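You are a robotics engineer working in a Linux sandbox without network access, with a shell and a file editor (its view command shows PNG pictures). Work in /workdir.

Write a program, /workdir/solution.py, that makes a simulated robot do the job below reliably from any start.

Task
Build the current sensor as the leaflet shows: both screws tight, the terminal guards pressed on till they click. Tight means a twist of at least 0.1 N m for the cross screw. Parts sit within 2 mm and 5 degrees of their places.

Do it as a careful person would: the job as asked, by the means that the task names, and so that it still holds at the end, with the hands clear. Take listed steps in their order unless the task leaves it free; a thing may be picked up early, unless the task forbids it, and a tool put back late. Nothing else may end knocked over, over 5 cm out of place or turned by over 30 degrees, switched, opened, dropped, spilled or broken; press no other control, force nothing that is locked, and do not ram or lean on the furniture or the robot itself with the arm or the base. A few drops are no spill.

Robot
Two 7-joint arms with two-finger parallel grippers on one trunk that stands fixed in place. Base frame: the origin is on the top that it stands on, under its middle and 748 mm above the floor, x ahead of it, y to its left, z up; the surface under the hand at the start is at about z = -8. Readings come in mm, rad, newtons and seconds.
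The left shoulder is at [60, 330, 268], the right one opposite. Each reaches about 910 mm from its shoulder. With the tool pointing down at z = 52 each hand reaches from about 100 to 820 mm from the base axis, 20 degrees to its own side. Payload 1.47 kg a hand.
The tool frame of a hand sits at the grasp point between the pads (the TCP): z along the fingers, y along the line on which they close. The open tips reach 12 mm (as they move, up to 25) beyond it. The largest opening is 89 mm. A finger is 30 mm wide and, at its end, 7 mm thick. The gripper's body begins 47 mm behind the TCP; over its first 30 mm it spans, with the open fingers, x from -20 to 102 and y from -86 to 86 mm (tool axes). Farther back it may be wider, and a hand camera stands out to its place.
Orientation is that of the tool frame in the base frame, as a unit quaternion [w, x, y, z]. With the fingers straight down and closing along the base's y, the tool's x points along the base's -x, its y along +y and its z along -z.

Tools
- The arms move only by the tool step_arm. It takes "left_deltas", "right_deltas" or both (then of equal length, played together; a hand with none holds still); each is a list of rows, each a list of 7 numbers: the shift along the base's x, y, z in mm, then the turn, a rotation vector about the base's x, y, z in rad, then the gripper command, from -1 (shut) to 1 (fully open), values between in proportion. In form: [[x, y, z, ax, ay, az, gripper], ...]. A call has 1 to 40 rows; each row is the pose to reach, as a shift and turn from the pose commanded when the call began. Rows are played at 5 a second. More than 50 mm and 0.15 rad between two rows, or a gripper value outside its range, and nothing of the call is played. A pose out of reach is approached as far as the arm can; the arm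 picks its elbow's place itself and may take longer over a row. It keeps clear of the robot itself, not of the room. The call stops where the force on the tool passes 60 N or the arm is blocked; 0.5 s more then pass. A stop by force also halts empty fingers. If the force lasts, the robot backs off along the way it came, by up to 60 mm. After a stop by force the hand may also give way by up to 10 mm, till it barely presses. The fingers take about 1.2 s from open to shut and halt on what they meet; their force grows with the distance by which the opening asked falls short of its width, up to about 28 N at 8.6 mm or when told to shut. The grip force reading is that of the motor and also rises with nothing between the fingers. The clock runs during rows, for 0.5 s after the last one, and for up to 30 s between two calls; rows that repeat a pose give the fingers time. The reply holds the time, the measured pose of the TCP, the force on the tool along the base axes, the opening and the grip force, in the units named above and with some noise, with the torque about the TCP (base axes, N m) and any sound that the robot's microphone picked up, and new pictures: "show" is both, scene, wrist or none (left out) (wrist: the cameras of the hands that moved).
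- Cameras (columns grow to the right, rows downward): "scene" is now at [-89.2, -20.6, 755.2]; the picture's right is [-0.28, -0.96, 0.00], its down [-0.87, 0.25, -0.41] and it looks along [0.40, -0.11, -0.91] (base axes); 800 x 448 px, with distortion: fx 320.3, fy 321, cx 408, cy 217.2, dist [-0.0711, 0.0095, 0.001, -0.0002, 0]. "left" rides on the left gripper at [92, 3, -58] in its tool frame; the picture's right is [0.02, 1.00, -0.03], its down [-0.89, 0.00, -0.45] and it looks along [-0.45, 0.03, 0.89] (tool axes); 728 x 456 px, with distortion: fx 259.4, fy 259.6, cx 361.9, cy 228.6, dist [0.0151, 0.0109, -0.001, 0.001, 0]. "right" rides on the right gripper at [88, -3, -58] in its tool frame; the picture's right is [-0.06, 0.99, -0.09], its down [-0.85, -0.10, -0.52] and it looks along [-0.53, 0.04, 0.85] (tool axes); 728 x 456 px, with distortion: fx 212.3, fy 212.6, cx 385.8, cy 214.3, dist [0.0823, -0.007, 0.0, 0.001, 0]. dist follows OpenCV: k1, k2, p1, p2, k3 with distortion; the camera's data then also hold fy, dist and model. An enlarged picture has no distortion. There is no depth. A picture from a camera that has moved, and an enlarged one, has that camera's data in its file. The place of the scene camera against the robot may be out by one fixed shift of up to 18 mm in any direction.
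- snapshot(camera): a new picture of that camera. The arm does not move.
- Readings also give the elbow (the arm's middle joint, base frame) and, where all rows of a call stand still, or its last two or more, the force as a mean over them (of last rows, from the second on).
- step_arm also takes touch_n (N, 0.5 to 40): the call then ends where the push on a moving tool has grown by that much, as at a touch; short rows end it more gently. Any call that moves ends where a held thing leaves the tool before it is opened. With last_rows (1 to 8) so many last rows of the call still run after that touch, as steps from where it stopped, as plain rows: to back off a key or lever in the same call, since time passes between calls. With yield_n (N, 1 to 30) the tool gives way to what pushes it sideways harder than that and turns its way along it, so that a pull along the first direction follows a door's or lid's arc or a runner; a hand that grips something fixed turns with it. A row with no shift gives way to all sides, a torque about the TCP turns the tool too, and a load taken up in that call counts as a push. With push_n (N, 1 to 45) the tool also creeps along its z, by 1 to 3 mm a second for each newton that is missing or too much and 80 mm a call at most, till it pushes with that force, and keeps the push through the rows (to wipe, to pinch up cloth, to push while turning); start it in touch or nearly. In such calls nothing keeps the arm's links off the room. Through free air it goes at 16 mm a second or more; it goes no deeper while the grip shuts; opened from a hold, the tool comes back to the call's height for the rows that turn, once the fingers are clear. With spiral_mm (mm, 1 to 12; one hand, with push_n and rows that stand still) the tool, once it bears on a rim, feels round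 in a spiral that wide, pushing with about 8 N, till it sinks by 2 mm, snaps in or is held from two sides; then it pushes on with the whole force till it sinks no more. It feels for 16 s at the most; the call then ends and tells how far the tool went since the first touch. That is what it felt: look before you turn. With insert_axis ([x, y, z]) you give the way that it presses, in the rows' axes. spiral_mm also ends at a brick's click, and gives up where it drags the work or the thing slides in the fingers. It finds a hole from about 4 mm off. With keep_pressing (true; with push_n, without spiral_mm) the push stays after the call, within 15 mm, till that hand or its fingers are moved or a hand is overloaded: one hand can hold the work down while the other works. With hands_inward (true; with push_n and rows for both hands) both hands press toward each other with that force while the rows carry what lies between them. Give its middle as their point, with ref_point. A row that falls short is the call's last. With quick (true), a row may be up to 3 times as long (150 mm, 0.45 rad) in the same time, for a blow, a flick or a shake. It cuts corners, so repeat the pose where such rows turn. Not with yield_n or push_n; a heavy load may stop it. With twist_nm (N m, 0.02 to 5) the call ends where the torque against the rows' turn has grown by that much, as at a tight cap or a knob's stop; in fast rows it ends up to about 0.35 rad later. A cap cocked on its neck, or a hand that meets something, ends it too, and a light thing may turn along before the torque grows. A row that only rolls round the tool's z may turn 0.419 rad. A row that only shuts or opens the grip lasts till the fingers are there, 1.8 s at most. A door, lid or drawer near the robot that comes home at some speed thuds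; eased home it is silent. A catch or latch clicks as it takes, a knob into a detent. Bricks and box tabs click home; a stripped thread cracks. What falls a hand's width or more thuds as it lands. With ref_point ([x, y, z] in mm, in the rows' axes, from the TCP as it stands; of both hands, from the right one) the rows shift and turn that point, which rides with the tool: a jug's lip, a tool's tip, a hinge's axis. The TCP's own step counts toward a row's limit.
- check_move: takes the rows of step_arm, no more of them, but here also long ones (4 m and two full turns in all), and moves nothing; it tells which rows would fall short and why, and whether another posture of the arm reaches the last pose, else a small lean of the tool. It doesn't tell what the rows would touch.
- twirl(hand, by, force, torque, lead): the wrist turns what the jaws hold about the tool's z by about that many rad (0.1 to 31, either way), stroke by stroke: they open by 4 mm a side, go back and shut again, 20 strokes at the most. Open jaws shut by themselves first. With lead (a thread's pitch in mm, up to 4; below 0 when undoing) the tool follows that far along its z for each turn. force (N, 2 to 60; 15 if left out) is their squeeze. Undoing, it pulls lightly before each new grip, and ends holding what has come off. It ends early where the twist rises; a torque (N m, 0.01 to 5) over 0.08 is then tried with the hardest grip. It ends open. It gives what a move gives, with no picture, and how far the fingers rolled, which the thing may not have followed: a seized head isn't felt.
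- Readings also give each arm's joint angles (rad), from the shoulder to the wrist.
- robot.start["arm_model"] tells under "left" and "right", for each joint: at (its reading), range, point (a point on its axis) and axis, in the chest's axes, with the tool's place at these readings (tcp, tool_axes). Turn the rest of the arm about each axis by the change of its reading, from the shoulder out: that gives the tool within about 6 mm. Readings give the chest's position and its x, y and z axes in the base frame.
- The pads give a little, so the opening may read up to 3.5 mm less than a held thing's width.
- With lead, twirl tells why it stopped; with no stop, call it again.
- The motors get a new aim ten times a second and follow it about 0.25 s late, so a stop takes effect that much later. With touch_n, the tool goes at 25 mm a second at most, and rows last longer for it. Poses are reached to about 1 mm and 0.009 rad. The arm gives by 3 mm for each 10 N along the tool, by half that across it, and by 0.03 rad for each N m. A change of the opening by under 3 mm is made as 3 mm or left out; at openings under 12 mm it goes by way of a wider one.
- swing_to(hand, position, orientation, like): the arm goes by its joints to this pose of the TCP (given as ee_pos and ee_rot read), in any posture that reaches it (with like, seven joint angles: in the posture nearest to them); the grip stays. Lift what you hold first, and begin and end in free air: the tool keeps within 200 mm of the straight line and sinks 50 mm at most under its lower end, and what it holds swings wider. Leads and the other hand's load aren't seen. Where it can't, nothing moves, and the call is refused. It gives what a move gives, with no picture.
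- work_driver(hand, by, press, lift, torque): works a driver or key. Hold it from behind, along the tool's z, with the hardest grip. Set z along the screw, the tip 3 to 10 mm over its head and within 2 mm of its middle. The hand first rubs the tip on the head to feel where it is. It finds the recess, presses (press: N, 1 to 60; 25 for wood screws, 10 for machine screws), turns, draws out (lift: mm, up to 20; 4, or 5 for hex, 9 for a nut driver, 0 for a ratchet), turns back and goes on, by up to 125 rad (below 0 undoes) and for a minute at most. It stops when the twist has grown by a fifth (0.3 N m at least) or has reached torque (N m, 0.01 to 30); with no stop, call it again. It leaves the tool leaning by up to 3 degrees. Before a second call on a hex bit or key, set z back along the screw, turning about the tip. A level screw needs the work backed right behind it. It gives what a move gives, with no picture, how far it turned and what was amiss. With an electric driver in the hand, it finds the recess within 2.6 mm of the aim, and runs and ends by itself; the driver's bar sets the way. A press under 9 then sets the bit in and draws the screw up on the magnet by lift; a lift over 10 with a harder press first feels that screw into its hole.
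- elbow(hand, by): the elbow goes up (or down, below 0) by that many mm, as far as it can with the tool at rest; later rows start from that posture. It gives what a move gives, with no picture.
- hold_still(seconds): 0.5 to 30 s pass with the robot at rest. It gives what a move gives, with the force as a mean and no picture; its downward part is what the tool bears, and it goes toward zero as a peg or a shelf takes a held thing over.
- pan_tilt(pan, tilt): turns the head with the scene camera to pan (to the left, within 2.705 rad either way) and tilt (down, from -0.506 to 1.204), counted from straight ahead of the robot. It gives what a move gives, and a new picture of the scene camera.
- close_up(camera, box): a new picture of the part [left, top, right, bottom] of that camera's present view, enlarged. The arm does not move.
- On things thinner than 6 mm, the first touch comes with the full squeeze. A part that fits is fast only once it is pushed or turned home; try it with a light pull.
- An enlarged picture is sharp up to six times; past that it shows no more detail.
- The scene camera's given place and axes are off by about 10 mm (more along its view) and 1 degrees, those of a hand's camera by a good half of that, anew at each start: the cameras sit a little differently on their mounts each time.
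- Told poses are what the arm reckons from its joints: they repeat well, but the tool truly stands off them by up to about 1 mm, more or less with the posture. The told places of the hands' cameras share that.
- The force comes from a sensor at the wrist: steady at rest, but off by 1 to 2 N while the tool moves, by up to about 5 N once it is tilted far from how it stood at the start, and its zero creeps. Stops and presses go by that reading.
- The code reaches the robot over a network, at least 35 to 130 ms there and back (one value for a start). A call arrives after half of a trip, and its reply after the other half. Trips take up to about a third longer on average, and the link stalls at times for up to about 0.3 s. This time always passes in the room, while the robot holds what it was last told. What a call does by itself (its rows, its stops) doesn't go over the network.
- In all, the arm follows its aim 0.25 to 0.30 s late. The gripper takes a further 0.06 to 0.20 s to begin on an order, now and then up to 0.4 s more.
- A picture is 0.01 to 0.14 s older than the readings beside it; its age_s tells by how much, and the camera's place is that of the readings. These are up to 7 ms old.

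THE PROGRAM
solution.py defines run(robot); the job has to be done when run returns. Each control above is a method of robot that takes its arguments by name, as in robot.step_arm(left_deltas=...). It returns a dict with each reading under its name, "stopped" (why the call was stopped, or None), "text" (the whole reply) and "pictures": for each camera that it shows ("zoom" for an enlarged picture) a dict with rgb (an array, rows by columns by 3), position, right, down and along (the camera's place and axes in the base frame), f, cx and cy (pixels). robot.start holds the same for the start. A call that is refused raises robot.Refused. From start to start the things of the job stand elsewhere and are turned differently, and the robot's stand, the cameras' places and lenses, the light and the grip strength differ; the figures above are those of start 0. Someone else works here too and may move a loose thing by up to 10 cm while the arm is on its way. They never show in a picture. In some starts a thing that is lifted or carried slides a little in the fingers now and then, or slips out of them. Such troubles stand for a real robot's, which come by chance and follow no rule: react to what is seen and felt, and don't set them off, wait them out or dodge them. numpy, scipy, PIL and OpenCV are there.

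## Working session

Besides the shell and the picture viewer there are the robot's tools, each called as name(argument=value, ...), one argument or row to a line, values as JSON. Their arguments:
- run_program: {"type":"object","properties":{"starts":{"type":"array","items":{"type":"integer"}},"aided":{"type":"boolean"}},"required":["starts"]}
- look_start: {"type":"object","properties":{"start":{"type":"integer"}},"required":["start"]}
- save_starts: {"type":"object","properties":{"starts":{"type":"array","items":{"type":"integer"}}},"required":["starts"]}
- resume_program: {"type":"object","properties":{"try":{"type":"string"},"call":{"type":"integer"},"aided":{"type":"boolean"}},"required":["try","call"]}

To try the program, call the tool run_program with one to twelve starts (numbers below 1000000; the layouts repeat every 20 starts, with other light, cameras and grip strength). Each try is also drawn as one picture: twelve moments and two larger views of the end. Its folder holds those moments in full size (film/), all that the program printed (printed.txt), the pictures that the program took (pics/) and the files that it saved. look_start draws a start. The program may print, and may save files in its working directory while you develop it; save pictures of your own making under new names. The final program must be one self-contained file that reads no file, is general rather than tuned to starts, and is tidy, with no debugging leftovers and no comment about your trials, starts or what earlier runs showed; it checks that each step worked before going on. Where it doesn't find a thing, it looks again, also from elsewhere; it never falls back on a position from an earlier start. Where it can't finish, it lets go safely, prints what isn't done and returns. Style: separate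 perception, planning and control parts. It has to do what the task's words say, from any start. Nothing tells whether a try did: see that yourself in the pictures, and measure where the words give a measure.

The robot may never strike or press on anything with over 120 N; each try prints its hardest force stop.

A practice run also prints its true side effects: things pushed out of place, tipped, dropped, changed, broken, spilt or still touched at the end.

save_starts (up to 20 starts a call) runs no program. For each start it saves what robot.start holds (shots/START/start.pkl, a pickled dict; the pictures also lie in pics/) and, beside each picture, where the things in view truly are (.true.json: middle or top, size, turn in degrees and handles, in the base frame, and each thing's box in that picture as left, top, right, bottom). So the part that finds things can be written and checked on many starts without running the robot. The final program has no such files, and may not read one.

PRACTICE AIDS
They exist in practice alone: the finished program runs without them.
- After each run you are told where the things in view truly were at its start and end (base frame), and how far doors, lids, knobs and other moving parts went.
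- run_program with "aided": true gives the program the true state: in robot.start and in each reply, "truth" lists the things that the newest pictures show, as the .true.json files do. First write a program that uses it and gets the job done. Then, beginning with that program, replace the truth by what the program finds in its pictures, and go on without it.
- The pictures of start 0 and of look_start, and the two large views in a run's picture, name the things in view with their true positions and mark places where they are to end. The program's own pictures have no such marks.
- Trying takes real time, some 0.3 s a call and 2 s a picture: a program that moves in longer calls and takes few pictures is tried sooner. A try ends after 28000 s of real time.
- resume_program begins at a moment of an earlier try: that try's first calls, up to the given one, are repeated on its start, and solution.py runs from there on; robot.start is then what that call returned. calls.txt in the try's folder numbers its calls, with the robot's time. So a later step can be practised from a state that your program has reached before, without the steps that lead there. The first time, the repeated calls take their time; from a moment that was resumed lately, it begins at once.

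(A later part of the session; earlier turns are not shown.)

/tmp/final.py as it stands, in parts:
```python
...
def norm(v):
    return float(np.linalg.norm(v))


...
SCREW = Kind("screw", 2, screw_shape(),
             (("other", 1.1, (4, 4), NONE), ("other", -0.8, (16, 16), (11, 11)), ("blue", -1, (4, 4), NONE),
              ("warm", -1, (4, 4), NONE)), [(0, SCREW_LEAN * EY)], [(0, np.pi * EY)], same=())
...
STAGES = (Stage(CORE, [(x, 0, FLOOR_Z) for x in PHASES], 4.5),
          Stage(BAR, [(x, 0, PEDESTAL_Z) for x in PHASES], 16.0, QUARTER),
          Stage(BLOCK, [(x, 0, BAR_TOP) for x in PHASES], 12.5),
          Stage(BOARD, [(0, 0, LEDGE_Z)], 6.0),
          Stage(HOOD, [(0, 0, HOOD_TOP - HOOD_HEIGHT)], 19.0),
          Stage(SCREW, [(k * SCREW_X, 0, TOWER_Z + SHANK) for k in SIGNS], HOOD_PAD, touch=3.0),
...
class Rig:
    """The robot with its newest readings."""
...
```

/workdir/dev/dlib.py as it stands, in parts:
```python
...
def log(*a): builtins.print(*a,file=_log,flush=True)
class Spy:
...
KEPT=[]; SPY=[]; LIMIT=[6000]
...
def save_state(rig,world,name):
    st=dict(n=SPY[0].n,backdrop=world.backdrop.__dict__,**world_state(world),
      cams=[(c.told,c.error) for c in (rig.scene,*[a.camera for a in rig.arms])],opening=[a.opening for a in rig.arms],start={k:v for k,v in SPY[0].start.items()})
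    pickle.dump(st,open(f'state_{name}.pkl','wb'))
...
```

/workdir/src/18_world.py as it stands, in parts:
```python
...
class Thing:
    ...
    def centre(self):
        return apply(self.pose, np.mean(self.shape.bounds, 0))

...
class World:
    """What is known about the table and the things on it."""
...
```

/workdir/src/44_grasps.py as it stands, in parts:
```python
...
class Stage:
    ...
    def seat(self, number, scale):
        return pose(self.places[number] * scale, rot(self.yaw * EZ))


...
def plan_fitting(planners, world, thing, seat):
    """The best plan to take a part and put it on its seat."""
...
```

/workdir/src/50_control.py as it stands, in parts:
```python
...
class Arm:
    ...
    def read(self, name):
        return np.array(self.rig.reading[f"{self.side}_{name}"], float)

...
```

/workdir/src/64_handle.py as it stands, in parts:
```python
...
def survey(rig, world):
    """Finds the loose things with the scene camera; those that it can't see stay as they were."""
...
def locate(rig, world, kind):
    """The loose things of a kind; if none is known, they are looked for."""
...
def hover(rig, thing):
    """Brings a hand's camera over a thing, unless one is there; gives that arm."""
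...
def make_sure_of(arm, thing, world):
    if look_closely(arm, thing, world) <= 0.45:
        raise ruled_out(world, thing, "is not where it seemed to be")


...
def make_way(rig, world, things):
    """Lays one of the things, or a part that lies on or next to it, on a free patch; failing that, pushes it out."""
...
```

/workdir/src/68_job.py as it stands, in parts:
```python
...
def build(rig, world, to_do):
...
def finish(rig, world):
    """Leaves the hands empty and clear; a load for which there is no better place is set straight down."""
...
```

```bash
cd /workdir; cat src/44_grasps.py; cat dev/main1.py; cat dev/dlib.py
```

```text
# ----------------------------------------------------------------------------------------------
# Planning: where the parts go and how they are held
# ----------------------------------------------------------------------------------------------

class Stage:
    """One step of the leaflet: the seats in the base, and how far over its seat a part first meets a guide."""

    def __init__(self, kind, places, entry, yaw=0.0, touch=5.0):
        self.kind, self.places, self.entry, self.yaw, self.touch = kind, np.array(places, float), entry, yaw, touch

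    def seat(self, number, scale):
        return pose(self.places[number] * scale, rot(self.yaw * EZ))


WIDEST = 60.0
PHASES = (0, -PITCH, PITCH)
BAR_TOP, HOOD_TOP = PEDESTAL_Z + BAR_THICKNESS, TOWER_Z + HOOD_PAD
STAGES = (Stage(CORE, [(x, 0, FLOOR_Z) for x in PHASES], 4.5),
          Stage(BAR, [(x, 0, PEDESTAL_Z) for x in PHASES], 16.0, QUARTER),
          Stage(BLOCK, [(x, 0, BAR_TOP) for x in PHASES], 12.5),
          Stage(BOARD, [(0, 0, LEDGE_Z)], 6.0),
          Stage(HOOD, [(0, 0, HOOD_TOP - HOOD_HEIGHT)], 19.0),
          Stage(SCREW, [(k * SCREW_X, 0, TOWER_Z + SHANK) for k in SIGNS], HOOD_PAD, touch=3.0),
          Stage(GUARD, [(0, k * STUD_Y, STUD_Z - 2) for k in SIGNS], 2.0))


def underneath(stage, seat, scale):
    """The stage before this one and the numbers of its parts on which a part at this seat comes to lie, in pairs."""
    return [(below, number) for below in STAGES[:STAGES.index(stage)][-1:] for number in range(below.kind.count)
            if 1 in (stage.kind.count, below.kind.count) or abs(below.seat(number, scale)[0, 3] - seat[0, 3]) < 5]


class Hold:
    """A way to hold a thing: the fingertips' pose in its frame, its width there, and how it can be laid down."""

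    def __init__(self, tips, width, cost=0.0, rest=None):
        self.tips, self.tool = tips, backed(tips, tip_reach(width))
        self.width, self.cost, self.rest = width, cost, rest


def fitting_holds(thing, scale):
    """The holds in which a part can be put into the base."""
    width, both_ways = np.ptp(thing.shape.bounds[:, 1]), (0, np.pi)
    if thing.kind is CORE:
        return [Hold(tool_down((0, 0, z), yaw), width, cost) for z, cost in ((11, 0), (15.5, 1)) for yaw in both_ways]
    if thing.kind is BAR:
        return [Hold(tool_down((-x * scale * np.cos(yaw), 0, z), yaw), width, 0.1 * abs(x - 34) + z)
                for x in (27, 34, 42, 50) for z in (-1, 0.4) for yaw in both_ways]
    if thing.kind is BLOCK:
        return [Hold(tool_down((0, 0, z), yaw), width, cost) for z, cost in ((3, 0), (7, 1)) for yaw in both_ways]
    if thing.kind is BOARD:
        return [Hold(tool_down((0, CONNECTOR_Y * scale, 6), yaw), 2 * CONNECTOR_RADIUS * scale, 1 - np.sin(yaw))
                for yaw in np.arange(8) * np.pi / 4]
    if thing.kind is HOOD:
        return [Hold(tool_down((x, 0, 11), yaw), width, 0.04 * abs(x)) for x in (0, -20, 20) for yaw in both_ways]
    if thing.kind is SCREW:
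        return [Hold(tool_down((0, 0, 1.5 * scale), 0, SCREW_LEAN) @ pose((11.3, 0, 5.4 * scale - 0.4)), width)]
    return [Hold(tool_down((x, 0, GUARD_HEIGHT * scale - 4), yaw), width, 0.05 * abs(x))
            for x in (0, -15, 15) for yaw in both_ways]


def finger_ends(width, spare):
    """Points round the ends of the fingers, from the middle between the tips."""
    arc = [(k * (12 + 4 * np.sin(a)), 4 * np.cos(a) - 4) for k in SIGNS for a in np.linspace(0, QUARTER, 4)]
    return np.array([(x, k * (width / 2 + spare + 7), z) for x, z in arc for k in SIGNS])


def cross_section(thing, across):
    """Points on the face that a pad meets when it comes along this axis."""
    if thing.kind is SCREW:
        return np.array([HEAD_HEIGHT / 3 * EZ])
    middle = thing.shape.bounds.mean(0)
    grid = np.array(box_corners(*(np.arange(low + 1, high, 2) for low, high in thing.shape.bounds.T)))
    face = grid[(grid @ across > (grid @ across).max() - 1) & (thing.shape.distance(grid) < 0)]
    return face - np.outer((face - middle) @ across, across)


def quarter_turns(thing, up):
    """How often a thing with this side up must be tipped in the hand till it is upright."""
    wanted = max(((thing.kind.rest @ same)[2, :3] for same in thing.kind.symmetries), key=lambda v: v @ up)
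    width = np.ptp(thing.shape.bounds, axis=0) @ np.abs(np.cross(up, wanted))
    return 0 if up @ wanted > 0.9 else 1 if up @ wanted > -0.5 and width < WIDEST else 2


def landings(thing, across, up):
    """The ways to let go of a thing that is held along an axis: on a face or tipped toward it; each with a cost."""
    def rest(top):
        return pose(rotation=np.array([np.cross(across, top), across, top]))

    found = []
    for top in [thing.kind.rest[2, :3]] if thing.kind.round else [v for v in AXES if v @ across == 0 and v @ up > -0.5]:
        cost = 5 * quarter_turns(thing, top)
        if cost and thing.kind is BAR:
            found += [(1, turn(k * 0.4 * EX) @ rest(top)) for k in SIGNS if top[1]]
            continue
        found.append((cost, rest(top)))
        if top @ up < 0.3 and thing.kind.small:
            found.append((cost + 1, rest(rot(1.12 * unit(np.cross(up, top))) @ up)))
    return found


def rough_holds(thing, table):
    """Holds by any two faces, to lay a thing down elsewhere and, if it has tumbled, more nearly upright."""
    size, up = np.ptp(thing.shape.bounds, axis=0), thing.pose[2, :3]
    corners, holds = np.vstack(thing.shape.corners), []
    for across in (EY, -EY) if thing.kind.round else AXES:
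        width, down = abs(size @ across), unit(across * (across @ up) - up)
        if abs(across @ up) > 0.72 or width > WIDEST:
            continue
        down = next((v for v in AXES if v @ down > 0.94 and not thing.kind.round), down)
        face, along = cross_section(thing, across), np.cross(across, down)
        middle, length = (face.min(0) + face.max(0)) / 2, np.ptp(face @ along)
        slides = np.linspace(-1, 1, 7 if length > 50 else 5)
        for (cost, rest), slide, pitch in itertools.product(landings(thing, across, -down), slides, (0, -0.5, 0.5, 1.05)):
            tips = pose(middle, np.column_stack([along, across, down]) @ rot(pitch * EY))
            tips = shifted(tips, slide * (max(length / 2 - 7, 0) * along + 11.3 * tips[:3, 0]))
            top, ends = rest[2, :3], apply(tips, finger_ends(width, 5))
            if not -0.65 < np.arctan2(tips[:3, 0] @ top, -tips[:3, 2] @ top) < 1.15:
                continue
            floors = (up, table - thing.pose[2, 3]), (top, (corners @ top).min())
            deepest = min(7, *(((ends @ v).min() - floor) / max(-tips[:3, 2] @ v, 0.1) for v, floor in floors))
            for less in (0.2, 4, 8, 12):
                T = backed(tips, less - deepest)
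                under_pad = box_distance(apply(inverse(T), face), (-12, -99, -99), (12, 99, -4)) < 2.5
                if under_pad.sum() >= min(len(face), 8):
                    holds.append(Hold(T, width, cost + 1.5 * abs(slide) + abs(pitch) + 0.3 * less, rest))
    return holds + skewed(holds, up) + endwise_holds(thing, table) if thing.kind.round else holds


def endwise_holds(thing, table):
    """Holds of a lying screw by its two ends, which need no room beside it."""
    if abs(thing.pose[2, 2]) > 0.5:
        return []
    yaw, lowest = np.arctan2(*thing.pose[1::-1, 2]), apply(thing.pose, np.vstack(thing.shape.corners))[:, 2].min()
    tips = [(tool_down((*thing.centre[:2], max(lowest, table)), yaw + k * QUARTER) @ pose(slide * EX), abs(slide))
            for k in SIGNS for slide in (0, -6, 6, -10, 10, -12, 12)]
    return [Hold(inverse(thing.pose) @ T, np.ptp(thing.shape.bounds[:, 2]), 4 + slide / 6) for T, slide in tips]


def skewed(holds, up):
    """More holds for a round thing: from all sides if it stands, a little askew if it lies."""
    spins = [turn(k * np.pi / 12 * EZ) for k in range(1, 12)] if abs(up[2]) > 0.9 else [turn(k * 0.3 * up) for k in SIGNS]
    return [Hold(spin @ h.tips, h.width, h.cost + 1, h.rest @ inverse(spin)) for h in holds for spin in spins]


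def nose_holds(scale):
    """Holds across the front of the screwdriver's handle, with the camera toward the tip."""
    return [Hold(turn(roll * EZ) @ turn(-QUARTER * EY) @ tool_down((14 * scale, 0, 15 * abs(roll) - 10), np.pi),
                 26 * scale, 5 * abs(roll)) for roll in (0, -0.3, 0.3)]


def rear_hold(scale, side):
    """The hold of the screwdriver from behind."""
    return Hold(tool_down((0, 0, 55 * scale), -side * QUARTER), 28.4 * scale)


def meeting_pose(side):
    """The screwdriver's pose when it changes hands; its handle leans toward this side."""
    return pose((340, 0, 200), rot(EZ * side * (QUARTER + 0.3)) @ rot(0.5 * EY))


def presenting_pose(planner, point):
    """A tool pose beside the fixture in which a point of the tool frame lies toward the other arm."""
    y = planner.world.fixture.pose[1, 3]
    yaw = np.arctan2(point[1], point[0]) - planner.side * QUARTER
    tools = [tool_down((300, y - np.copysign(200, y), 150), yaw + spin) for spin in (0, -0.4, 0.4)]
    return min(tools, key=lambda T: planner.effort(T, 0))


@functools.lru_cache(None)
def finger_points(width, opening):
    """Points on the fingers and their links, both at the opening and shut on the width."""
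    return np.vstack([surface_points(box, 3.5 if k < 4 else 10) for gap in (width, opening)
                      for k, box in enumerate(hand_boxes(gap)[:6])])


def finger_room(world, tool, width, opening, skip):
    """The least distance of the fingers from the things round them; the tips may just touch what lies below."""
    points = apply(tool, finger_points(round(width), round(opening))) + 1.3 * EZ
    points = points[points[:, 2] < world.table + 75]
    return min([t.shape.distance(apply(inverse(t.pose), points)).min(initial=99)
                for t in world.near(tool[:3, 3], 70, skip)], default=99)


def standoff(world, tool, opening, thing):
    """How far back along its fingers the hand can go from this pose without meeting the room."""
    distances, hand = np.arange(0, 131, 10), hand_points(round(opening), 17.0)
    points = carried([backed(tool, d) for d in distances], hand)
    free = world.wall_distance(points).min(1) > 6
    if not free[0] or world.distance(points[0, hand[:, 2] < -25], [thing]).min() < 2:
        return 0
    return distances[np.append(free, False).argmin() - 1]


class Plan:
    """Which arm takes which thing in which hold, the place to which it brings it, and the tool's way there."""

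    def __init__(self, arm, thing, hold, opening, cost=0.0, place=None, way=()):
        self.arm, self.thing, self.hold, self.opening = arm, thing, hold, opening
        self.cost, self.place, self.way = cost, place, way

    @property
    def tool(self):
        return self.thing.pose @ self.hold.tool


def cheapest(plans):
    return min((plan for plan in plans if plan and plan.cost < np.inf), key=lambda plan: plan.cost, default=None)


def parts_round(world, things):
    """The loose parts next to these things, the nearest first."""
    def gap(part):
        return min(norm(part.centre - thing.centre) - thing.radius for thing in things) - part.radius

    return sorted((t for stage in STAGES for t in world.loose(stage.kind) if t not in things and gap(t) < 15), key=gap)


def wedged_onto(world, thing):
    """The long parts that reach into this one."""
    def depth(other):
        return -box_distance(apply(inverse(thing.pose) @ other.pose, other.shape.points), *thing.shape.bounds).min()

    long_parts = [t for t in parts_round(world, [thing]) if not t.kind.small and t.trust > SURE]
    return [t for t in long_parts if depth(t) > 1.5 and not thing.kind.small]


def burdens(world, thing):
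    """The loose things that lie on this one."""
    def lies_on(other):
        points = apply(inverse(thing.pose) @ other.pose, other.shape.points)
        over = points[box_distance(points[:, :2], *thing.shape.bounds[:, :2]) < -2]
        return len(over) > 8 and over[:, 2].mean() > thing.shape.corners[0][:, 2].max() + 1

    return [t for t in parts_round(world, [thing]) if not t.kind.small and t.pose[2, 3] > world.table + 0.8 and lies_on(t)]


def free_holds(world, thing, holds):
    """The best of the holds for which the hand has room, each with a cost and an opening."""
    found = []
    for hold in sorted(holds, key=lambda h: h.cost):
        tool = thing.pose @ hold.tool
        lowest = apply(tool, finger_ends(hold.width, 2) + tip_reach(hold.width) * EZ)[:, 2].min()
        if lowest < world.table - 0.9 or sum(norm(rotvec(inverse(h.tool) @ hold.tool)) < 0.1 for _, h, _ in found) > 2:
            continue
        room, spare = max((min(finger_room(world, tool, hold.width, hold.width + 2 * spare, [thing]), spare), spare)
                          for spare in (2.5, 5) if hold.width + 2 * spare > 12)
        distance = standoff(world, tool, hold.width + 2 * spare, thing) if room > 0.8 else 0
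        if distance >= 50:
            found.append((hold.cost + 5 / room + 0.01 * (130 - distance), hold, hold.width + 2 * spare))
    return sorted(found, key=first)


def plan_carrying(planners, world, thing, holds, places):
    """The best plan to take a thing in one of the holds to one of the places(planner, hold), or None."""
    best = Plan(None, thing, None, 0, np.inf)
    for (cost, hold, opening), (arm, planner) in itertools.product(free_holds(world, thing, holds), planners.items()):
        tool = thing.pose @ hold.tool
        cost += planner.effort(tool, 60) if cost + 3 < best.cost else np.inf
        if cost + 2.5 >= best.cost:
            continue
        loaded = planner.holding(hold.width, thing, inverse(hold.tool))
        goals = sorted(((cost + extra + planner.effort(place @ hold.tool, 50), place)
                        for extra, place in places(planner, hold)), key=first)
        for least, place in goals[:6]:
            if least + 2 < best.cost:
                strain, way = loaded.carriage(tool, place @ hold.tool)
                best = cheapest([best, Plan(arm, thing, hold, opening, least + 0.6 * strain, place, way)]) or best
    return cheapest([best])


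def plan_fitting(planners, world, thing, seat):
    """The best plan to take a part and put it on its seat."""
    turns = [turn(k * np.pi / 8 * EZ) for k in range(16)] if thing.kind is SCREW else thing.kind.symmetries[:2]

    def has_room(tool, width):
        wrist = apply(inverse(world.base.pose), backed(tool, 90)[:3, 3])
        over_hood = box_distance(wrist[:2], *world.shape(HOOD).bounds[:, :2]) < 30
        return finger_room(world, tool, width, width + 3, [thing]) > -1.2 and not (over_hood and thing.kind is SCREW)

    def seats(_, hold):
        places = [world.base.pose @ seat @ same for same in turns]
        return [(0, place) for place in places if has_room(place @ hold.tool, hold.width)]

    return plan_carrying(planners, world, thing, fitting_holds(thing, world.scale), seats)


def free_places(world, thing, hold):
    """Poses on free patches of the table in which the thing can be laid down from this hold, each with a cost."""
    spots = np.array(box_corners(np.arange(160, 541, 20), np.arange(-460, 461, 20), [world.table + 5]), float)
    others = [box_distance(apply(inverse(t.pose), spots), *t.shape.bounds) for t in world.things if t is not thing]
    room = np.min([world.wall_distance(spots) - 60, *others], 0) - thing.radius
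    costs = np.linalg.norm(spots - thing.centre, axis=1) / 300 + np.abs(spots[:, 0] - 320) / 150 + np.maximum(45 - room, 0) / 6
    rest, places = thing.kind.rest if hold.rest is None else hold.rest, []
    yaw = heading(thing.pose @ hold.tool @ turn(QUARTER * EZ)) - heading(rest @ hold.tool @ turn(QUARTER * EZ))
    for _ in range(5):
        spot, cost = spots[costs.argmin()], costs.min()
        costs[np.linalg.norm(spots - spot, axis=1) < 90] = np.inf
        for spin in (0, -0.8, 0.8, -1.6, 1.6):
            T = resting_pose(thing.kind, thing.shape, (0, rotvec(rest)), spot - 5 * EZ, yaw + spin)
            if standoff(world, T @ hold.tool, hold.width + 10, thing) >= 50:
                places.append((cost + 0.4 * abs(spin), T))
    return places


def plan_moving(planners, world, thing):
    """The best plan to lay a thing on a free patch of the table."""
    holds = nose_holds(world.scale) if thing.kind is DRIVER else rough_holds(thing, world.table)
    return plan_carrying(planners, world, thing, holds, lambda _, hold: free_places(world, thing, hold))


def gaps_round(world, thing, shift):
    """How far the edges of a thing would be from all else, if it were shifted like that."""
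    points = apply(thing.pose, thing.shape.points[::2]) + shift + EZ
    others = [t.shape.distance(apply(inverse(t.pose), points)) for t in world.near(points[0], 2 * thing.radius + 25, [thing])]
    return np.minimum(np.min([world.wall_distance(points), *others], 0), 25)


def free_shifts(world, thing):
    """The shifts by which a thing can slide, each with a cost that falls with the room that it gains."""
    now = gaps_round(world, thing, 0)
    for yaw in heading(world.fixture.pose) + np.arange(24) * np.pi / 12:
        for length in range(5, 136, 5):
            gaps = gaps_round(world, thing, length * rot(yaw * EZ) @ EX)
            if gaps.min() < min(now.min(), 2) - 0.5:
                break
            if length % 15 == 0 and gaps.mean() > min(now.mean() + 2, 24):
                yield 0.03 * length - 0.5 * gaps.mean(), yaw, length


def pushing_holds(thing, yaw, table):
    """The poses of the shut fingers behind a thing that is to be pushed in this direction."""
    frame = pose((*thing.centre[:2], 0), rot(yaw * EZ))
    corners = apply(inverse(frame) @ thing.pose, np.vstack(thing.shape.corners))
    (rear, _, bottom), height = corners.min(0), np.ptp(corners[:, 2])
    for k, offset in itertools.product(range(4), (0, -1, 1)):
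        behind, aside = (10, 9) if k % 2 else (19, 3)
        tips = tool_down((rear - behind, offset * aside, max(bottom, table) + min(0.4 * height, 6.5)), k * QUARTER)
        yield Hold(inverse(thing.pose) @ frame @ tips, 0, abs(offset) - k % 2)


def plan_pushing(planners, world, thing):
    """The best plan to push a thing with the shut fingers to where there is more room round it."""
    plans = []
    for cost, yaw, length in sorted(free_shifts(world, thing)):
        places = [shifted(thing.pose, d * rot(yaw * EZ) @ EX) for d in range(0, length + 1, 15)]
        for hold in pushing_holds(thing, yaw, world.table) if len(plans) < 20 else ():
            tools = [place @ hold.tool for place in places]
            if all(finger_room(world, T, 0, 0, [thing]) > 1 and standoff(world, T, 0, thing) >= 50 for T in tools):
                efforts = {arm: max(planner.effort(tools[i], 50) for i in (0, -1)) for arm, planner in planners.items()}
                plans += [Plan(arm, thing, hold, 0, cost + hold.cost + effort, places[-1])
                          for arm, effort in efforts.items() if effort < np.inf]
    return cheapest(plans)


def plan_handing(planners, world, driver):
    """The best plan to bring the screwdriver to the other hand."""
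    return plan_carrying(planners, world, driver, nose_holds(world.scale), lambda planner, _: [(0, meeting_pose(-planner.side))])


def plan_returning(planners, world, driver):
    """The best plan to bring the screwdriver to where it lay at first."""
    return plan_carrying(planners, world, driver, nose_holds(world.scale), lambda *_: [(0, world.homes[DRIVER])])


def easiest(planners, tools):
    """Of the arms and the tool poses, the pair that is least awkward."""
    return min(itertools.product(planners, tools), key=lambda pair: planners[pair[0]].effort(pair[1], 40))
exec(open('/workdir/dev/dlib.py').read())
RESUME=None
def run(robot):
    robot=Spy(robot); SPY.append(robot); todo=list(steps())
    if RESUME: rig,world=load_state(robot,glob.glob('/workdir/runs/%s*/state_%d.pkl'%RESUME)[0]); todo=todo[1:]
    else: world=World(); rig=Rig(robot,world)
    try: build(rig,world,todo); finish(rig,world)
    except Exception: log(traceback.format_exc()); print('CRASHED')
    log('END real',round(time.time()-robot.t0),'cpu',round(time.process_time()),'left',[n for n,_ in todo]); pickle.dump(KEPT,open('kept.pkl','wb'))
# development harness: loads src, logs calls, keeps pictures
import builtins,glob,os,pickle,time,traceback,sys
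for _f in sorted(glob.glob('/workdir/src/[0-9]*.py')): exec(compile(open(_f).read(),_f,'exec'))
np.set_printoptions(precision=2,suppress=True,linewidth=220)
_log=open('log.txt','w')
def log(*a): builtins.print(*a,file=_log,flush=True)
class Spy:
    def __init__(s,robot): s._r=robot; s.start=robot.start; s.Refused=robot.Refused; s.n=0; s.truth={}; s.t0=time.time()
    def __getattr__(s,name):
        f=getattr(s._r,name)
        def g(**kw):
            if time.time()-s.t0>LIMIT[0]: raise TimeoutError('real time')
            s.n+=1; side='left' if 'left_deltas' in kw else 'right' if 'right_deltas' in kw else kw.get('hand')
            short={k:(f'{len(v)}x{np.array(v[-1])}' if k.endswith('deltas') else np.array(v) if isinstance(v,list) else v) for k,v in kw.items() if k!='orientation'}
            short=' '.join(f'{k}={v}' for k,v in short.items())
            try: r=f(**kw)
            except s.Refused as e: log(f'  #{s.n} {name} {short} REFUSED {e}'); raise
            if name=='check_move': log(f'  #{s.n} {name} {short} {r["text"][:200]}')
            elif side and 't' in r:
                extra=r['text'].split('head pan, tilt')[-1].split('\n',1)[1:]
                log(f'  #{s.n} t{r["t"]} {name} {short} -> {r[side+"_ee_pos"]} F{r[side+"_ft_force"]} M{r[side+"_moment"]} g{r[side+"_finger_gap"]}', np.array(r[side+'_joint angles']) if name=='swing_to' or len(kw.get(side+'_deltas',()))>5 else '', ' | '.join(extra).replace('\n',' | ').replace('the force on the tool changed by as much as was asked; the commanded pose now lies on the row\'s line, as far along as the tool got','TOUCH')[:400],*[f'{k}={r[k]}' for k in r if 'sound' in k or 'heard' in k])
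            else: log(f'  #{s.n} {name} {short}')
            s.last=r
            return r
        return g
def stash(p):
    os.makedirs('kept',exist_ok=True); path=os.path.abspath(f'kept/{len(KEPT)}.jpg'); cv2.imwrite(path,p.rgb[:,:,::-1],[cv2.IMWRITE_JPEG_QUALITY,97,cv2.IMWRITE_JPEG_SAMPLING_FACTOR,cv2.IMWRITE_JPEG_SAMPLING_FACTOR_444]); return path
def pack(p,**kw): return dict(rgb=stash(p),f=p.focal[0],fy=p.focal[1],cx=p.centre[0],cy=p.centre[1],dist=p.dist,camera=p.camera,name=p.name,hands=[(sh.gap,T) for sh,T in p.screens],**kw)
KEPT=[]; SPY=[]; LIMIT=[6000]
def keep(pictures,label,**kw):
    for p in pictures: KEPT.append(pack(p,label=label,n=SPY[0].n,truth=SPY[0].last.get('truth'),**kw))
def world_state(world):
    kn=lambda t: t.kind.name if t.kind else None
    return dict(more={k:getattr(world,k) for k in ('base_home','surveyed')},homes={k.name:v for k,v in world.homes.items()},table=world.table,scale=world.scale,things=[(kn(t),{k:v for k,v in t.__dict__.items() if k not in('kind','shape')}) for t in world.things])
def save_state(rig,world,name):
    st=dict(n=SPY[0].n,backdrop=world.backdrop.__dict__,**world_state(world),
      cams=[(c.told,c.error) for c in (rig.scene,*[a.camera for a in rig.arms])],opening=[a.opening for a in rig.arms],start={k:v for k,v in SPY[0].start.items()})
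    pickle.dump(st,open(f'state_{name}.pkl','wb'))
def load_state(robot,path):
    st=pickle.load(open(path,'rb')); now=robot.start; robot.start=st['start']; robot.n=st['n']; world=World(); rig=Rig(robot,world)
    world.__dict__.update(st.get('more',{})); world.table=st['table']; world.resize(st['scale']); world.backdrop.__dict__.update(st['backdrop'])
    for i,(k,d) in enumerate(st['things']):
        if i>1: kind=next(x for x in KINDS if x.name==k); world.things.append(Thing(kind,world.shape(kind),None))
        world.things[i].__dict__.update(d)
    world.homes={k:st['homes'][k.name] for k in KINDS if k.name in st['homes']}
    for c,(t,e) in zip((rig.scene,*[a.camera for a in rig.arms]),st['cams']): c.told,c.error=t,e
    for a,o in zip(rig.arms,st['opening']): a.opening=o
    rig.call('hold_still',seconds=0.5)
    return rig,world
```

```bash
cd /workdir; cat > dev/x1.py <<'EOF'
exec(open('/workdir/dev/dlib.py').read())
def moveit(rig,world):
    for _ in range(3):
        t=min(locate(rig,world,SCREW),key=lambda t:norm(t.centre[:2]-(428,-75))); save_state(rig, world, SPY[0].n)
        if norm(t.centre[:2]-(428,-75))>40: return
        make_sure_of(hover(rig,t),t,world)
        p=plan_fitting(rig.planners,world,t,STAGES[5].seat(0,world.scale)); log('direct plan',p and p.cost)
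        make_way(rig,world,[t]); survey(rig,world)
def run(robot):
    robot=Spy(robot); SPY.append(robot); s=int(os.getcwd().split('start')[-1]); LIMIT[0]=600
    todo=[('prep',prepare),('x',moveit)]
    world=World(); rig=Rig(robot,world)
    try: build(rig,world,todo); finish(rig,world)
    except Exception: log(traceback.format_exc()); print('CRASHED')
    log('END real',round(time.time()-robot.t0),'cpu',round(time.process_time()),'left',[n for n,_ in todo]); pickle.dump(KEPT,open('kept.pkl','wb'))
EOF
cp dev/x1.py solution.py; cat dev/tr.sh; cat dev/build.py; df -h /workdir | tail -1
```

```text
#!/bin/bash
# tr.sh RUN : troubles per start
for d in /workdir/runs/$1*; do echo "== $(basename $d) $(grep '^END' $d/log.txt | cut -c1-60) $(grep -m1 -o "^  #[0-9]* .*hardest press[^|]*" $d/log.txt | sed "s/ t[0-9].*hardest/ HARDEST/")"; grep '^TROUBLE\|Error' $d/log.txt | sed "s/TROUBLE //; s/'//g; s/fit_part, //; s/, /,/g; s/the //g" | cut -c1-${W:-150} | awk '{k=$0; sub(/ call .*/,"",k); n=$NF; if(k==p){printf " %s",n}else{printf "%s  %s", (NR>1?"\n":""), $0}; p=k} END{if(NR)print ""}'; done
# build.py [install] : writes /tmp/final.py (and solution.py), and lints it
import glob,ast,builtins,sys,re,collections
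parts=[''.join(l for l in open(f) if not l.rstrip().endswith('# DEV')).strip('\n') for f in sorted(glob.glob('/workdir/src/[0-9]*.py'))]
src='\n\n\n'.join(parts)+'\n'; open('/tmp/final.py','w').write(src)
tree=ast.parse(src); defined=set(dir(builtins)); loads=collections.Counter(); attrs=collections.Counter(); defs=[]; sets=set()
for n in ast.walk(tree):
    if isinstance(n,ast.Name): (loads.update([n.id]) if isinstance(n.ctx,ast.Load) else defined.add(n.id))
    if isinstance(n,ast.arg): defined.add(n.arg)
    if isinstance(n,(ast.FunctionDef,ast.ClassDef)): defined.add(n.name); defs.append(n.name)
    if isinstance(n,ast.alias): defined.add(n.asname or n.name); defs.append(n.asname or n.name)
    if isinstance(n,ast.ExceptHandler) and n.name: defined.add(n.name)
    if isinstance(n,ast.Attribute): (attrs.update([n.attr]) if isinstance(n.ctx,ast.Load) else sets.add(n.attr))
top=[t.id for n in tree.body if isinstance(n,ast.Assign) for x in n.targets for t in ast.walk(x) if isinstance(t,ast.Name)]
print('undefined',[k for k in loads if k not in defined],'unused',[k for k in defs+top if not loads[k] and not attrs[k] and k not in('run','__init__')],[k for k in sets if not attrs[k]])
for f in ast.walk(tree):
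    if isinstance(f,ast.FunctionDef):
        L={n.id for n in ast.walk(f) if isinstance(n,ast.Name) and isinstance(n.ctx,ast.Load)}
        S={n.id for n in ast.walk(f) if isinstance(n,ast.Name) and not isinstance(n.ctx,ast.Load)}|{a.arg for a in f.args.args}
        u=[k for k in S-L if k not in('_','self')]
        if u: print(' unused in',f.name,u)
print(len(src.split('\n')),'lines; long:',sum(len(l)>120 for l in src.split('\n')))
if 'install' in sys.argv: open('/workdir/solution.py','w').write(src)
/dev/vda        252G  8.8G   73G  11% /
```

run_program(
  starts=[136,116],
  aided=true,
)

```text
start 136: the program ran to its end; ended at 181 s after 138 calls; force stops 0; side effects: none; picture: runs/045_start136/film.png
truly, at the start (base frame, mm): steel core middle [149.0, -8.0, 3.0], turned -7.0 degrees; copper bar middle [373.0, 239.0, 1.0], turned -89.0 degrees; sensing block middle [471.0, 277.0, -2.0], turned -125.0 degrees; steel core middle [171.0, 222.0, 3.0], turned -90.0 degrees; copper bar middle [417.0, 176.0, 5.0], turned -99.0 degrees; sensing block middle [263.0, 145.0, -2.0], turned -87.0 degrees; steel core middle [238.0, 331.0, 3.0], turned 126.0 degrees; copper bar middle [457.0, 150.0, 5.0], turned -101.0 degrees; sensing block middle [148.0, 104.0, -2.0], turned -112.0 degrees; long circuit board middle [182.0, -224.0, 1.0], turned 153.0 degrees; sensor hood middle [434.0, -388.0, 2.0], turned 64.0 degrees; cross screw middle [312.0, -375.0, -5.0], turned -120.0 degrees; terminal guard middle [125.0, -125.0, -2.0], turned -36.0 degrees; cross screw middle [428.0, -75.0, -5.0], turned 138.0 degrees; terminal guard middle [279.0, -246.0, -2.0], turned -82.0 degrees; current sensor base middle [352.0, -39.0, 18.0], turned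 -91.0 degrees
truly, at the end (base frame, mm): steel core middle [149.0, -8.0, 3.0], turned -7.0 degrees; copper bar middle [373.0, 239.0, 1.0], turned -89.0 degrees; sensing block middle [471.0, 277.0, -2.0], turned -125.0 degrees; steel core middle [171.0, 222.0, 3.0], turned -90.0 degrees; copper bar middle [417.0, 176.0, 5.0], turned -99.0 degrees; sensing block middle [263.0, 145.0, -2.0], turned -87.0 degrees; steel core middle [238.0, 331.0, 3.0], turned 126.0 degrees; copper bar middle [457.0, 150.0, 5.0], turned -101.0 degrees; sensing block middle [148.0, 104.0, -2.0], turned -112.0 degrees; long circuit board middle [182.0, -224.0, 1.0], turned 153.0 degrees; sensor hood middle [434.0, -388.0, 2.0], turned 64.0 degrees; cross screw middle [312.0, -375.0, -5.0], turned -120.0 degrees; terminal guard middle [125.0, -125.0, -2.0], turned -36.0 degrees; cross screw middle [221.0, 61.0, -5.0], turned 139.0 degrees; terminal guard middle [279.0, -246.0, -2.0], turned -82.0 degrees; capacitor middle [609.0, 329.0, 13.0], turned -96.0 degrees
The current sensor is built.

start 116: the program ran to its end; ended at 170 s after 139 calls; force stops 0; side effects: none; picture: runs/045_start116/film.png
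truly, at the start (base frame, mm): steel core middle [149.0, -8.0, 3.0], turned -7.0 degrees; copper bar middle [373.0, 239.0, 1.0], turned -89.0 degrees; sensing block middle [471.0, 277.0, -2.0], turned -125.0 degrees; steel core middle [171.0, 222.0, 3.0], turned -90.0 degrees; copper bar middle [417.0, 176.0, 5.0], turned -99.0 degrees; sensing block middle [263.0, 145.0, -2.0], turned -87.0 degrees; steel core middle [238.0, 331.0, 3.0], turned 126.0 degrees; copper bar middle [457.0, 150.0, 5.0], turned -101.0 degrees; sensing block middle [148.0, 104.0, -2.0], turned -112.0 degrees; long circuit board middle [182.0, -224.0, 1.0], turned 153.0 degrees; sensor hood middle [434.0, -388.0, 2.0], turned 64.0 degrees; cross screw middle [312.0, -375.0, -5.0], turned -120.0 degrees; terminal guard middle [125.0, -125.0, -2.0], turned -36.0 degrees; cross screw middle [430.0, -78.0, -5.0], turned 52.0 degrees; terminal guard middle [279.0, -246.0, -2.0], turned -82.0 degrees; current sensor base middle [352.0, -39.0, 18.0], turned -91.0 degrees
truly, at the end (base frame, mm): steel core middle [149.0, -8.0, 3.0], turned -7.0 degrees; copper bar middle [373.0, 239.0, 1.0], turned -89.0 degrees; sensing block middle [471.0, 277.0, -2.0], turned -125.0 degrees; steel core middle [171.0, 222.0, 3.0], turned -90.0 degrees; copper bar middle [417.0, 176.0, 5.0], turned -99.0 degrees; sensing block middle [263.0, 145.0, -2.0], turned -87.0 degrees; steel core middle [238.0, 331.0, 3.0], turned 126.0 degrees; copper bar middle [457.0, 150.0, 5.0], turned -101.0 degrees; sensing block middle [148.0, 104.0, -2.0], turned -112.0 degrees; long circuit board middle [182.0, -224.0, 1.0], turned 153.0 degrees; sensor hood middle [434.0, -388.0, 2.0], turned 64.0 degrees; cross screw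 middle [312.0, -375.0, -5.0], turned -120.0 degrees; terminal guard middle [125.0, -125.0, -2.0], turned -36.0 degrees; cross screw middle [421.0, -220.0, -5.0], turned 53.0 degrees; terminal guard middle [279.0, -246.0, -2.0], turned -82.0 degrees; capacitor middle [609.0, 329.0, 13.0], turned -96.0 degrees
The current sensor is built.
```

```bash
cd /workdir; cat src/28_track.py; rm -rf runs/045*/pics
```

```text
def screens_round(world, thing):
    return [t.screen for t in world.near(thing.centre, thing.radius + 25, [thing])]


def find_again(picture, thing, reach):
    """Looks for a resting thing within reach of its last pose, turned as it was."""
    crop = picture.cropped(apply(thing.pose, thing.shape.box), reach + 6)
    _, T = best_shift(crop, thing.shape, thing.pose, reach, spread=crop.spread(thing.centre, 1.3))
    _, T = swivelled(crop, thing.shape, T, 1.5 / thing.radius, 2, 0.5)
    lean = 0.04 if tilt(thing.pose) > 0.03 or len(thing.kind.rests) > 1 else 0.005
    return fit_pose([crop], thing.shape, T, (4, 4, 50 * lean, lean, lean, 0.1), 1.5 if thing.kind.small else 2.5)


def intrusion(thing, T, world):
    """How deep the thing would stick in the table or in other things at this pose."""
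    points = apply(T, np.vstack([thing.shape.points, [corners.mean(0) for corners in thing.shape.corners]]))
    sure = [t for t in world.near(points.mean(0), thing.radius, [thing]) if t.trust > SURE]
    return max(0, world.table - points[:, 2].min(), *(-t.shape.distance(apply(inverse(t.pose), points)).min() for t in sure))


def fit_resting(pictures, thing, T, world):
    """The exact pose of a resting thing near pose T; it lies flat on the table unless the pictures tell otherwise."""
    screens = screens_round(world, thing)
    fit = fit_pose(pictures, thing.shape, T, (3, 3, 3, 0.1, 0.1, 0.1), 1.8, screens)
    flat = flattened(thing.kind, thing.shape, fit.pose, world.table, pictures[0].eye)
    if flat is not None:
        lying = fit_pose(pictures, thing.shape, flat, (3, 3, 0.3, 0, 0, 0.1), 1.1, screens)
        lying.merit += 0.05
        fit = likeliest([fit, lying])
    fit.pose = unrolled(thing.kind, fit.pose)
    fit.merit -= 0.15 * np.clip(intrusion(thing, fit.pose, world) - 1.2, 0, 3)
    return fit


def find_on_table(pictures, thing, world):
    """Finds a thing that lies on the table near its last pose, on whichever face."""
    kind = thing.kind
    fits = [fit_resting(pictures, thing, best_place(pictures, thing.shape, thing.pose, 8, 4)[1], world)]
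    pixel = pictures[0].project(apply(thing.pose, pattern_middle(kind, thing.shape)))
    for rests in (kind.rests, *([rest] for rest in kind.odd_rests)):
        T = best_fit(pictures[0], kind, world, pixel, bearing(thing), rests, screens_round(world, thing), 13).pose
        fits.append(fit_resting(pictures, thing, T, world))
        fits[-1].merit += 0.02 * (rests is kind.rests)
    return likeliest(fits)


def find_anyhow(pictures, thing, world, reach):
    """Finds a thing that lies in any way, also tipped or on other things, within reach of its last place."""
    random, kind, shape = np.random.default_rng(0), thing.kind, thing.shape
    rests, guesses = [*kind.rests, *kind.odd_rests], []
    heights = (8, 45) if world.on_fixture(thing.centre) else (0, 14)
    for _ in range(2000):
        yaw = random.uniform(0, 2 * np.pi) if kind.small else np.pi * random.integers(2) + random.normal(0, reach / 100)
        lean = rot(random.normal(0, random.uniform(0, min(16 / thing.radius, 0.5)), 3) * (1, 1, 0))
        rest = 0, rotvec(lean @ rot(rests[random.integers(len(rests))][1]))
        T = resting_pose(kind, shape, rest, (world.table + random.uniform(*heights)) * EZ, bearing(thing) + yaw)
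        middle = apply(T, shape.bounds.mean(0))
        T = shifted(T, pictures[0].at_height(pictures[0].project(thing.centre), middle[2]) - middle)
        guesses.append(best_shift(pictures[0], shape, T, reach, spread=pictures[0].spread(thing.centre, 2)))

    def rated(T, depth):
        score, T = best_place(pictures, shape, T, 3, depth)
        return score - 0.03 * np.clip(intrusion(thing, T, world) - 1.5, 0, 3), T

    def jolted(T, size):
        return rated(swung(T, apply(T, shape.bounds.mean(0)), T[:3, :3] @ random.normal(0, size / girths)), 5)

    girths = np.sqrt(thing.radius ** 2 - np.ptp(shape.bounds, axis=0) ** 2 / 4)
    guesses = [rated(T, 15) for _, T in [(1, thing.pose), *best_of(guesses, 150)]]
    for count, size in ((40, 2.5), (24, 1.8), (14, 1.2), (8, 0.8)):
        guesses = best_of(guesses, count)
        for _ in range(8):
            guesses = [max(guess, jolted(guess[1], size), key=first) for guess in guesses]
    return likeliest(fit_resting(pictures, thing, T, world) for _, T in guesses)


def find_resting(pictures, thing, world, reach):
    """Finds a resting thing in close pictures from several places."""
    fit = find_on_table(pictures, thing, world)
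    if fit.support < 0.82 or world.on_fixture(thing.centre):
        fit.merit += 0.03
        other = find_anyhow(pictures, thing, world, reach)
        log('anyhow', *[(round(f.support, 2), round(f.merit, 2), f.pose[:3, 3], round(np.degrees(tilt(f.pose)))) for f in (fit, other)])  # DEV
        fit = likeliest([fit, other])
    return fit


def find_in_hand(pictures, thing, tool):
    """The pose of a thing between the pads, where it can slide and swivel."""
    frame = tool @ pose((0, 0, 20))
    spin = 0.1 if thing.kind in (BOARD, SCREW) else 0.01
    snug = (0.1, 0.2, 0.1, 0.003, 0.003, spin) if thing.kind.small else (0.3, 0.3, 0.3, 0.005, 0.01, spin)
    fit = fit_pose(pictures, thing.shape, thing.pose, snug, 1.0, frame=frame)
    if fit.support > 0.72:
        return fit
    spreads, guesses = [p.spread(thing.centre, 1) for p in pictures], []
    downward = unit(tool[2, 1] * tool[:3, 1] - EZ)
    slides = np.vstack([np.outer(np.arange(-1, 13), way) for way in [tool[:3, 2], downward][:1 + (tool[2, 2] > -0.95)]])
    swivels = np.arange(-10, 11) * min(0.05, 2 / thing.radius)
    for slide, swivel, twist in itertools.product(slides, swivels, np.arange(-2, 3) * 0.025 if thing.kind is BOARD else [0]):
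        T = shifted(frame @ turn((0, swivel, twist)) @ inverse(frame) @ thing.pose, slide)
        guesses.append((sum(best_shift(p, thing.shape, T, 0, spread=s)[0] for p, s in zip(pictures, spreads)), T))
    slid = best_supported(fit_pose(pictures, thing.shape, T, (0.5, 0.3, 1, 0.005, 0.05, spin), 1.5, frame=frame)
                          for _, T in best_of(guesses, 4))
    log('slid?', fit.support, slid.support)  # DEV
    return slid if slid.support > np.clip(0.78, fit.support + 0.07, fit.support + 0.2) else fit


def find_base_again(picture, world):
    """The pose of the base, which has some play in the fixture; a hood that sits on it counts with it."""
    base, height = world.base, world.base_home[2, 3]
    shape, screens = base.shape, screens_round(world, base)
    for hood in world.fitted(HOOD):
        if hood.secured:
            shape = shape.joined(hood.shape, pose(hood.seat[:3, 3]))
            screens = [screen for screen in screens if screen[0] is not hood.shape]

    def refined(T):
        fit = fit_pose([picture], shape, T, (2, 2, 0.3, 0.002, 0.002, 0.02), 1.5, screens)
        if abs(fit.pose[2, 3] - height) < 1.3:
            return fit
        return fit_pose([picture], shape, shifted(T, (height - T[2, 3]) * EZ), (2, 2, 0, 0, 0, 0.02), 1.5, screens)

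    fits = [refined(base.pose)]
    if fits[0].support < 0.62:
        spread = picture.spread(base.centre, 1)
        fits.append(refined(max((best_shift(picture, shape, base.pose @ turn(spin * EZ), 10, screens, spread)
                                 for spin in np.linspace(-0.07, 0.07, 11)), key=first)[1]))
    return best_supported(fits)


def triangulate(pictures, shape, guess, anchor, reach, screens=()):
    """Finds a round shape that points at anchor, near a guessed point: in one picture, then along that ray in the other."""
    def pointing(point):
        return pose(point, rot(np.cross(EZ, unit(anchor - point))))

    spreads = [p.spread(guess, 0.6) for p in pictures]
    point = best_shift(pictures[0], shape, pointing(guess), reach, screens, spreads[0])[1][:3, 3]
    ray = unit(point - pictures[0].eye)
    guesses = [pointing(point + ray * (depth + (guess - point) @ ray)) for depth in np.arange(-reach, reach, 0.5)]
    T = max(guesses, key=lambda T: best_shift(pictures[1], shape, T, 0, spread=spreads[1])[0] - 0.01 * norm(T[:3, 3] - guess))
    return fit_pose(pictures, shape, T, (1, 1, 1, 0.02, 0.02, 0), 1.2, screens, pose(T[:3, 3]))


def screw_hole(screw, world):
    return apply(world.base.pose, (*screw.seat[:2, 3], HOOD_TOP * world.scale))


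def find_standing_screw(pictures, screw, world):
    """Fits a screw that stands in its hole; also gives the height of its head over the hood."""
    hole = screw_hole(screw, world)
    fit = best_supported(fit_pose(pictures, screw.shape, pose(hole + height * EZ), (1, 1, 1, 0.02, 0.02, 0), 1.5,
                                  screens_round(world, screw)) for height in range(7))
    return fit, fit.pose[2, 3] - hole[2]


def find_screw(pictures, screw, world, tip):
    """Fits a screw under the screwdriver's tip; also gives the height of its head over the hood."""
    hole, screens = screw_hole(screw, world), [t.screen for t in world.fitted(HOOD)] + [(tip_shape(), tip)]
    fit = best_supported(triangulate(pictures, screw.shape, hole + height * EZ, hole + 1e4 * EZ, 9, screens)
                         for height in (0, 4))
    return fit, fit.pose[2, 3] - hole[2]


def find_tip(pictures, guess, tool, scale):
    """Fits the shaft of the held screwdriver, which may have slid or swivelled; its black end tells where it stops."""
    shape = tip_shape().scaled(scale)
    T = triangulate(pictures, shape, guess, tool[:3, 3], 22).pose
    across = unit(np.cross(T[:3, 2], pictures[0].eye - T[:3, 3]))

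    def blackness(point):
        end = point + np.outer(np.arange(2.5, 13.5, 0.5), T[:3, 2])
        strips = np.array([end, end + 11.5 * T[:3, 2], end + 4 * across, end - 4 * across])
        return np.log(pictures[0].colours(strips).mean(2) + 10).mean(1) @ (-3, 2, 0.5, 0.5)

    heights = apply(inverse(T), guess)[2] + np.arange(-28, 28, 0.5)
    return triangulate(pictures, shape, max(apply(T, np.outer(heights, EZ)), key=blackness), tool[:3, 3], 1)
```

```bash
cd /workdir/dev; cat ed.py; grep -h -A8 "^===== tighten" -n ../runs/042*/log.txt | head -5; for d in ../runs/042*; do echo $d $(awk '/^===== tighten/{f=1} /^===== terminal/{f=0} f&&/^held/{printf "%s ",$2}' $d/log.txt); done
```

```text
import glob
def sub(name,*pairs):
    p=glob.glob(f'/workdir/src/{name}*')[0] if '/' not in name else name; s=open(p).read()
    for a,b in zip(pairs[::2],pairs[1::2]):
        assert s.count(a)==1,(s.count(a),a); s=s.replace(a,b)
    open(p,'w').write(s)
def cut(name,a,b,new=''):
    p=glob.glob(f'/workdir/src/{name}*')[0] if '/' not in name else name; s=open(p).read()
    i=s.index(a); j=s.index(b,i+1) if b else len(s); open(p,'w').write(s[:i]+new+s[j:])
987:===== tighten call 738 real 2847
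988-plans [('left', 2.4, [476.0, -35.0, 12.0])] cpu 251
989-  #739 t1214.5 step_arm right_deltas=2x[ 0.    0.   50.    0.    0.    0.   -0.55] -> [373.1, -86.0, 168.8] F[0.3, -0.3, -0.8] M[0.04, 0.05, -0.03] g19.8  
990-  #740 t1216.5 swing_to hand=right position=[ 310. -410.  320.] like=[ 0.92 -1.13 -0.65  2.35 -0.6   1.79  0.46] -> [310.1, -410.3, 319.6] F[0.3, 0.0, 0.0] M[0.0, 0.06, -0.02] g19.8 [ 0.85 -1.09 -0.64  2.36 -0.56  1.75  0.4 ] 
991-  #741 t1217.9 step_arm left_deltas=2x[ 0.    0.    0.    0.    0.    0.   -0.19] -> [309.9, 409.9, 320.2] F[-0.3, 0.9, 1.0] M[-0.1, -0.03, -0.01] g36.1  
../runs/042_start134 0.58 0.73
../runs/042_start135 0.59 0.63
../runs/042_start136
../runs/042_start137
../runs/042_start138 0.65 0.62
../runs/042_start139 0.71 0.54
../runs/042_start143 0.67 0.61
../runs/042_start148 0.64 0.69
../runs/042_start152 0.63 0.43 0.44 0.44 0.45 0.43 0.45 0.48 0.46 0.45 0.46 0.46 0.46 0.43 0.45 0.47 0.46 0.47 0.45 0.46 0.45 0.44 0.47 0.47 0.44 0.45 0.45 0.46 0.47 0.45 0.45 0.46 0.45 0.45 0.44 0.46 0.44 0.44 0.47 0.45
../runs/042_start164 0.67 0.69
../runs/042_start190 0.55 0.7
../runs/042_start193
```

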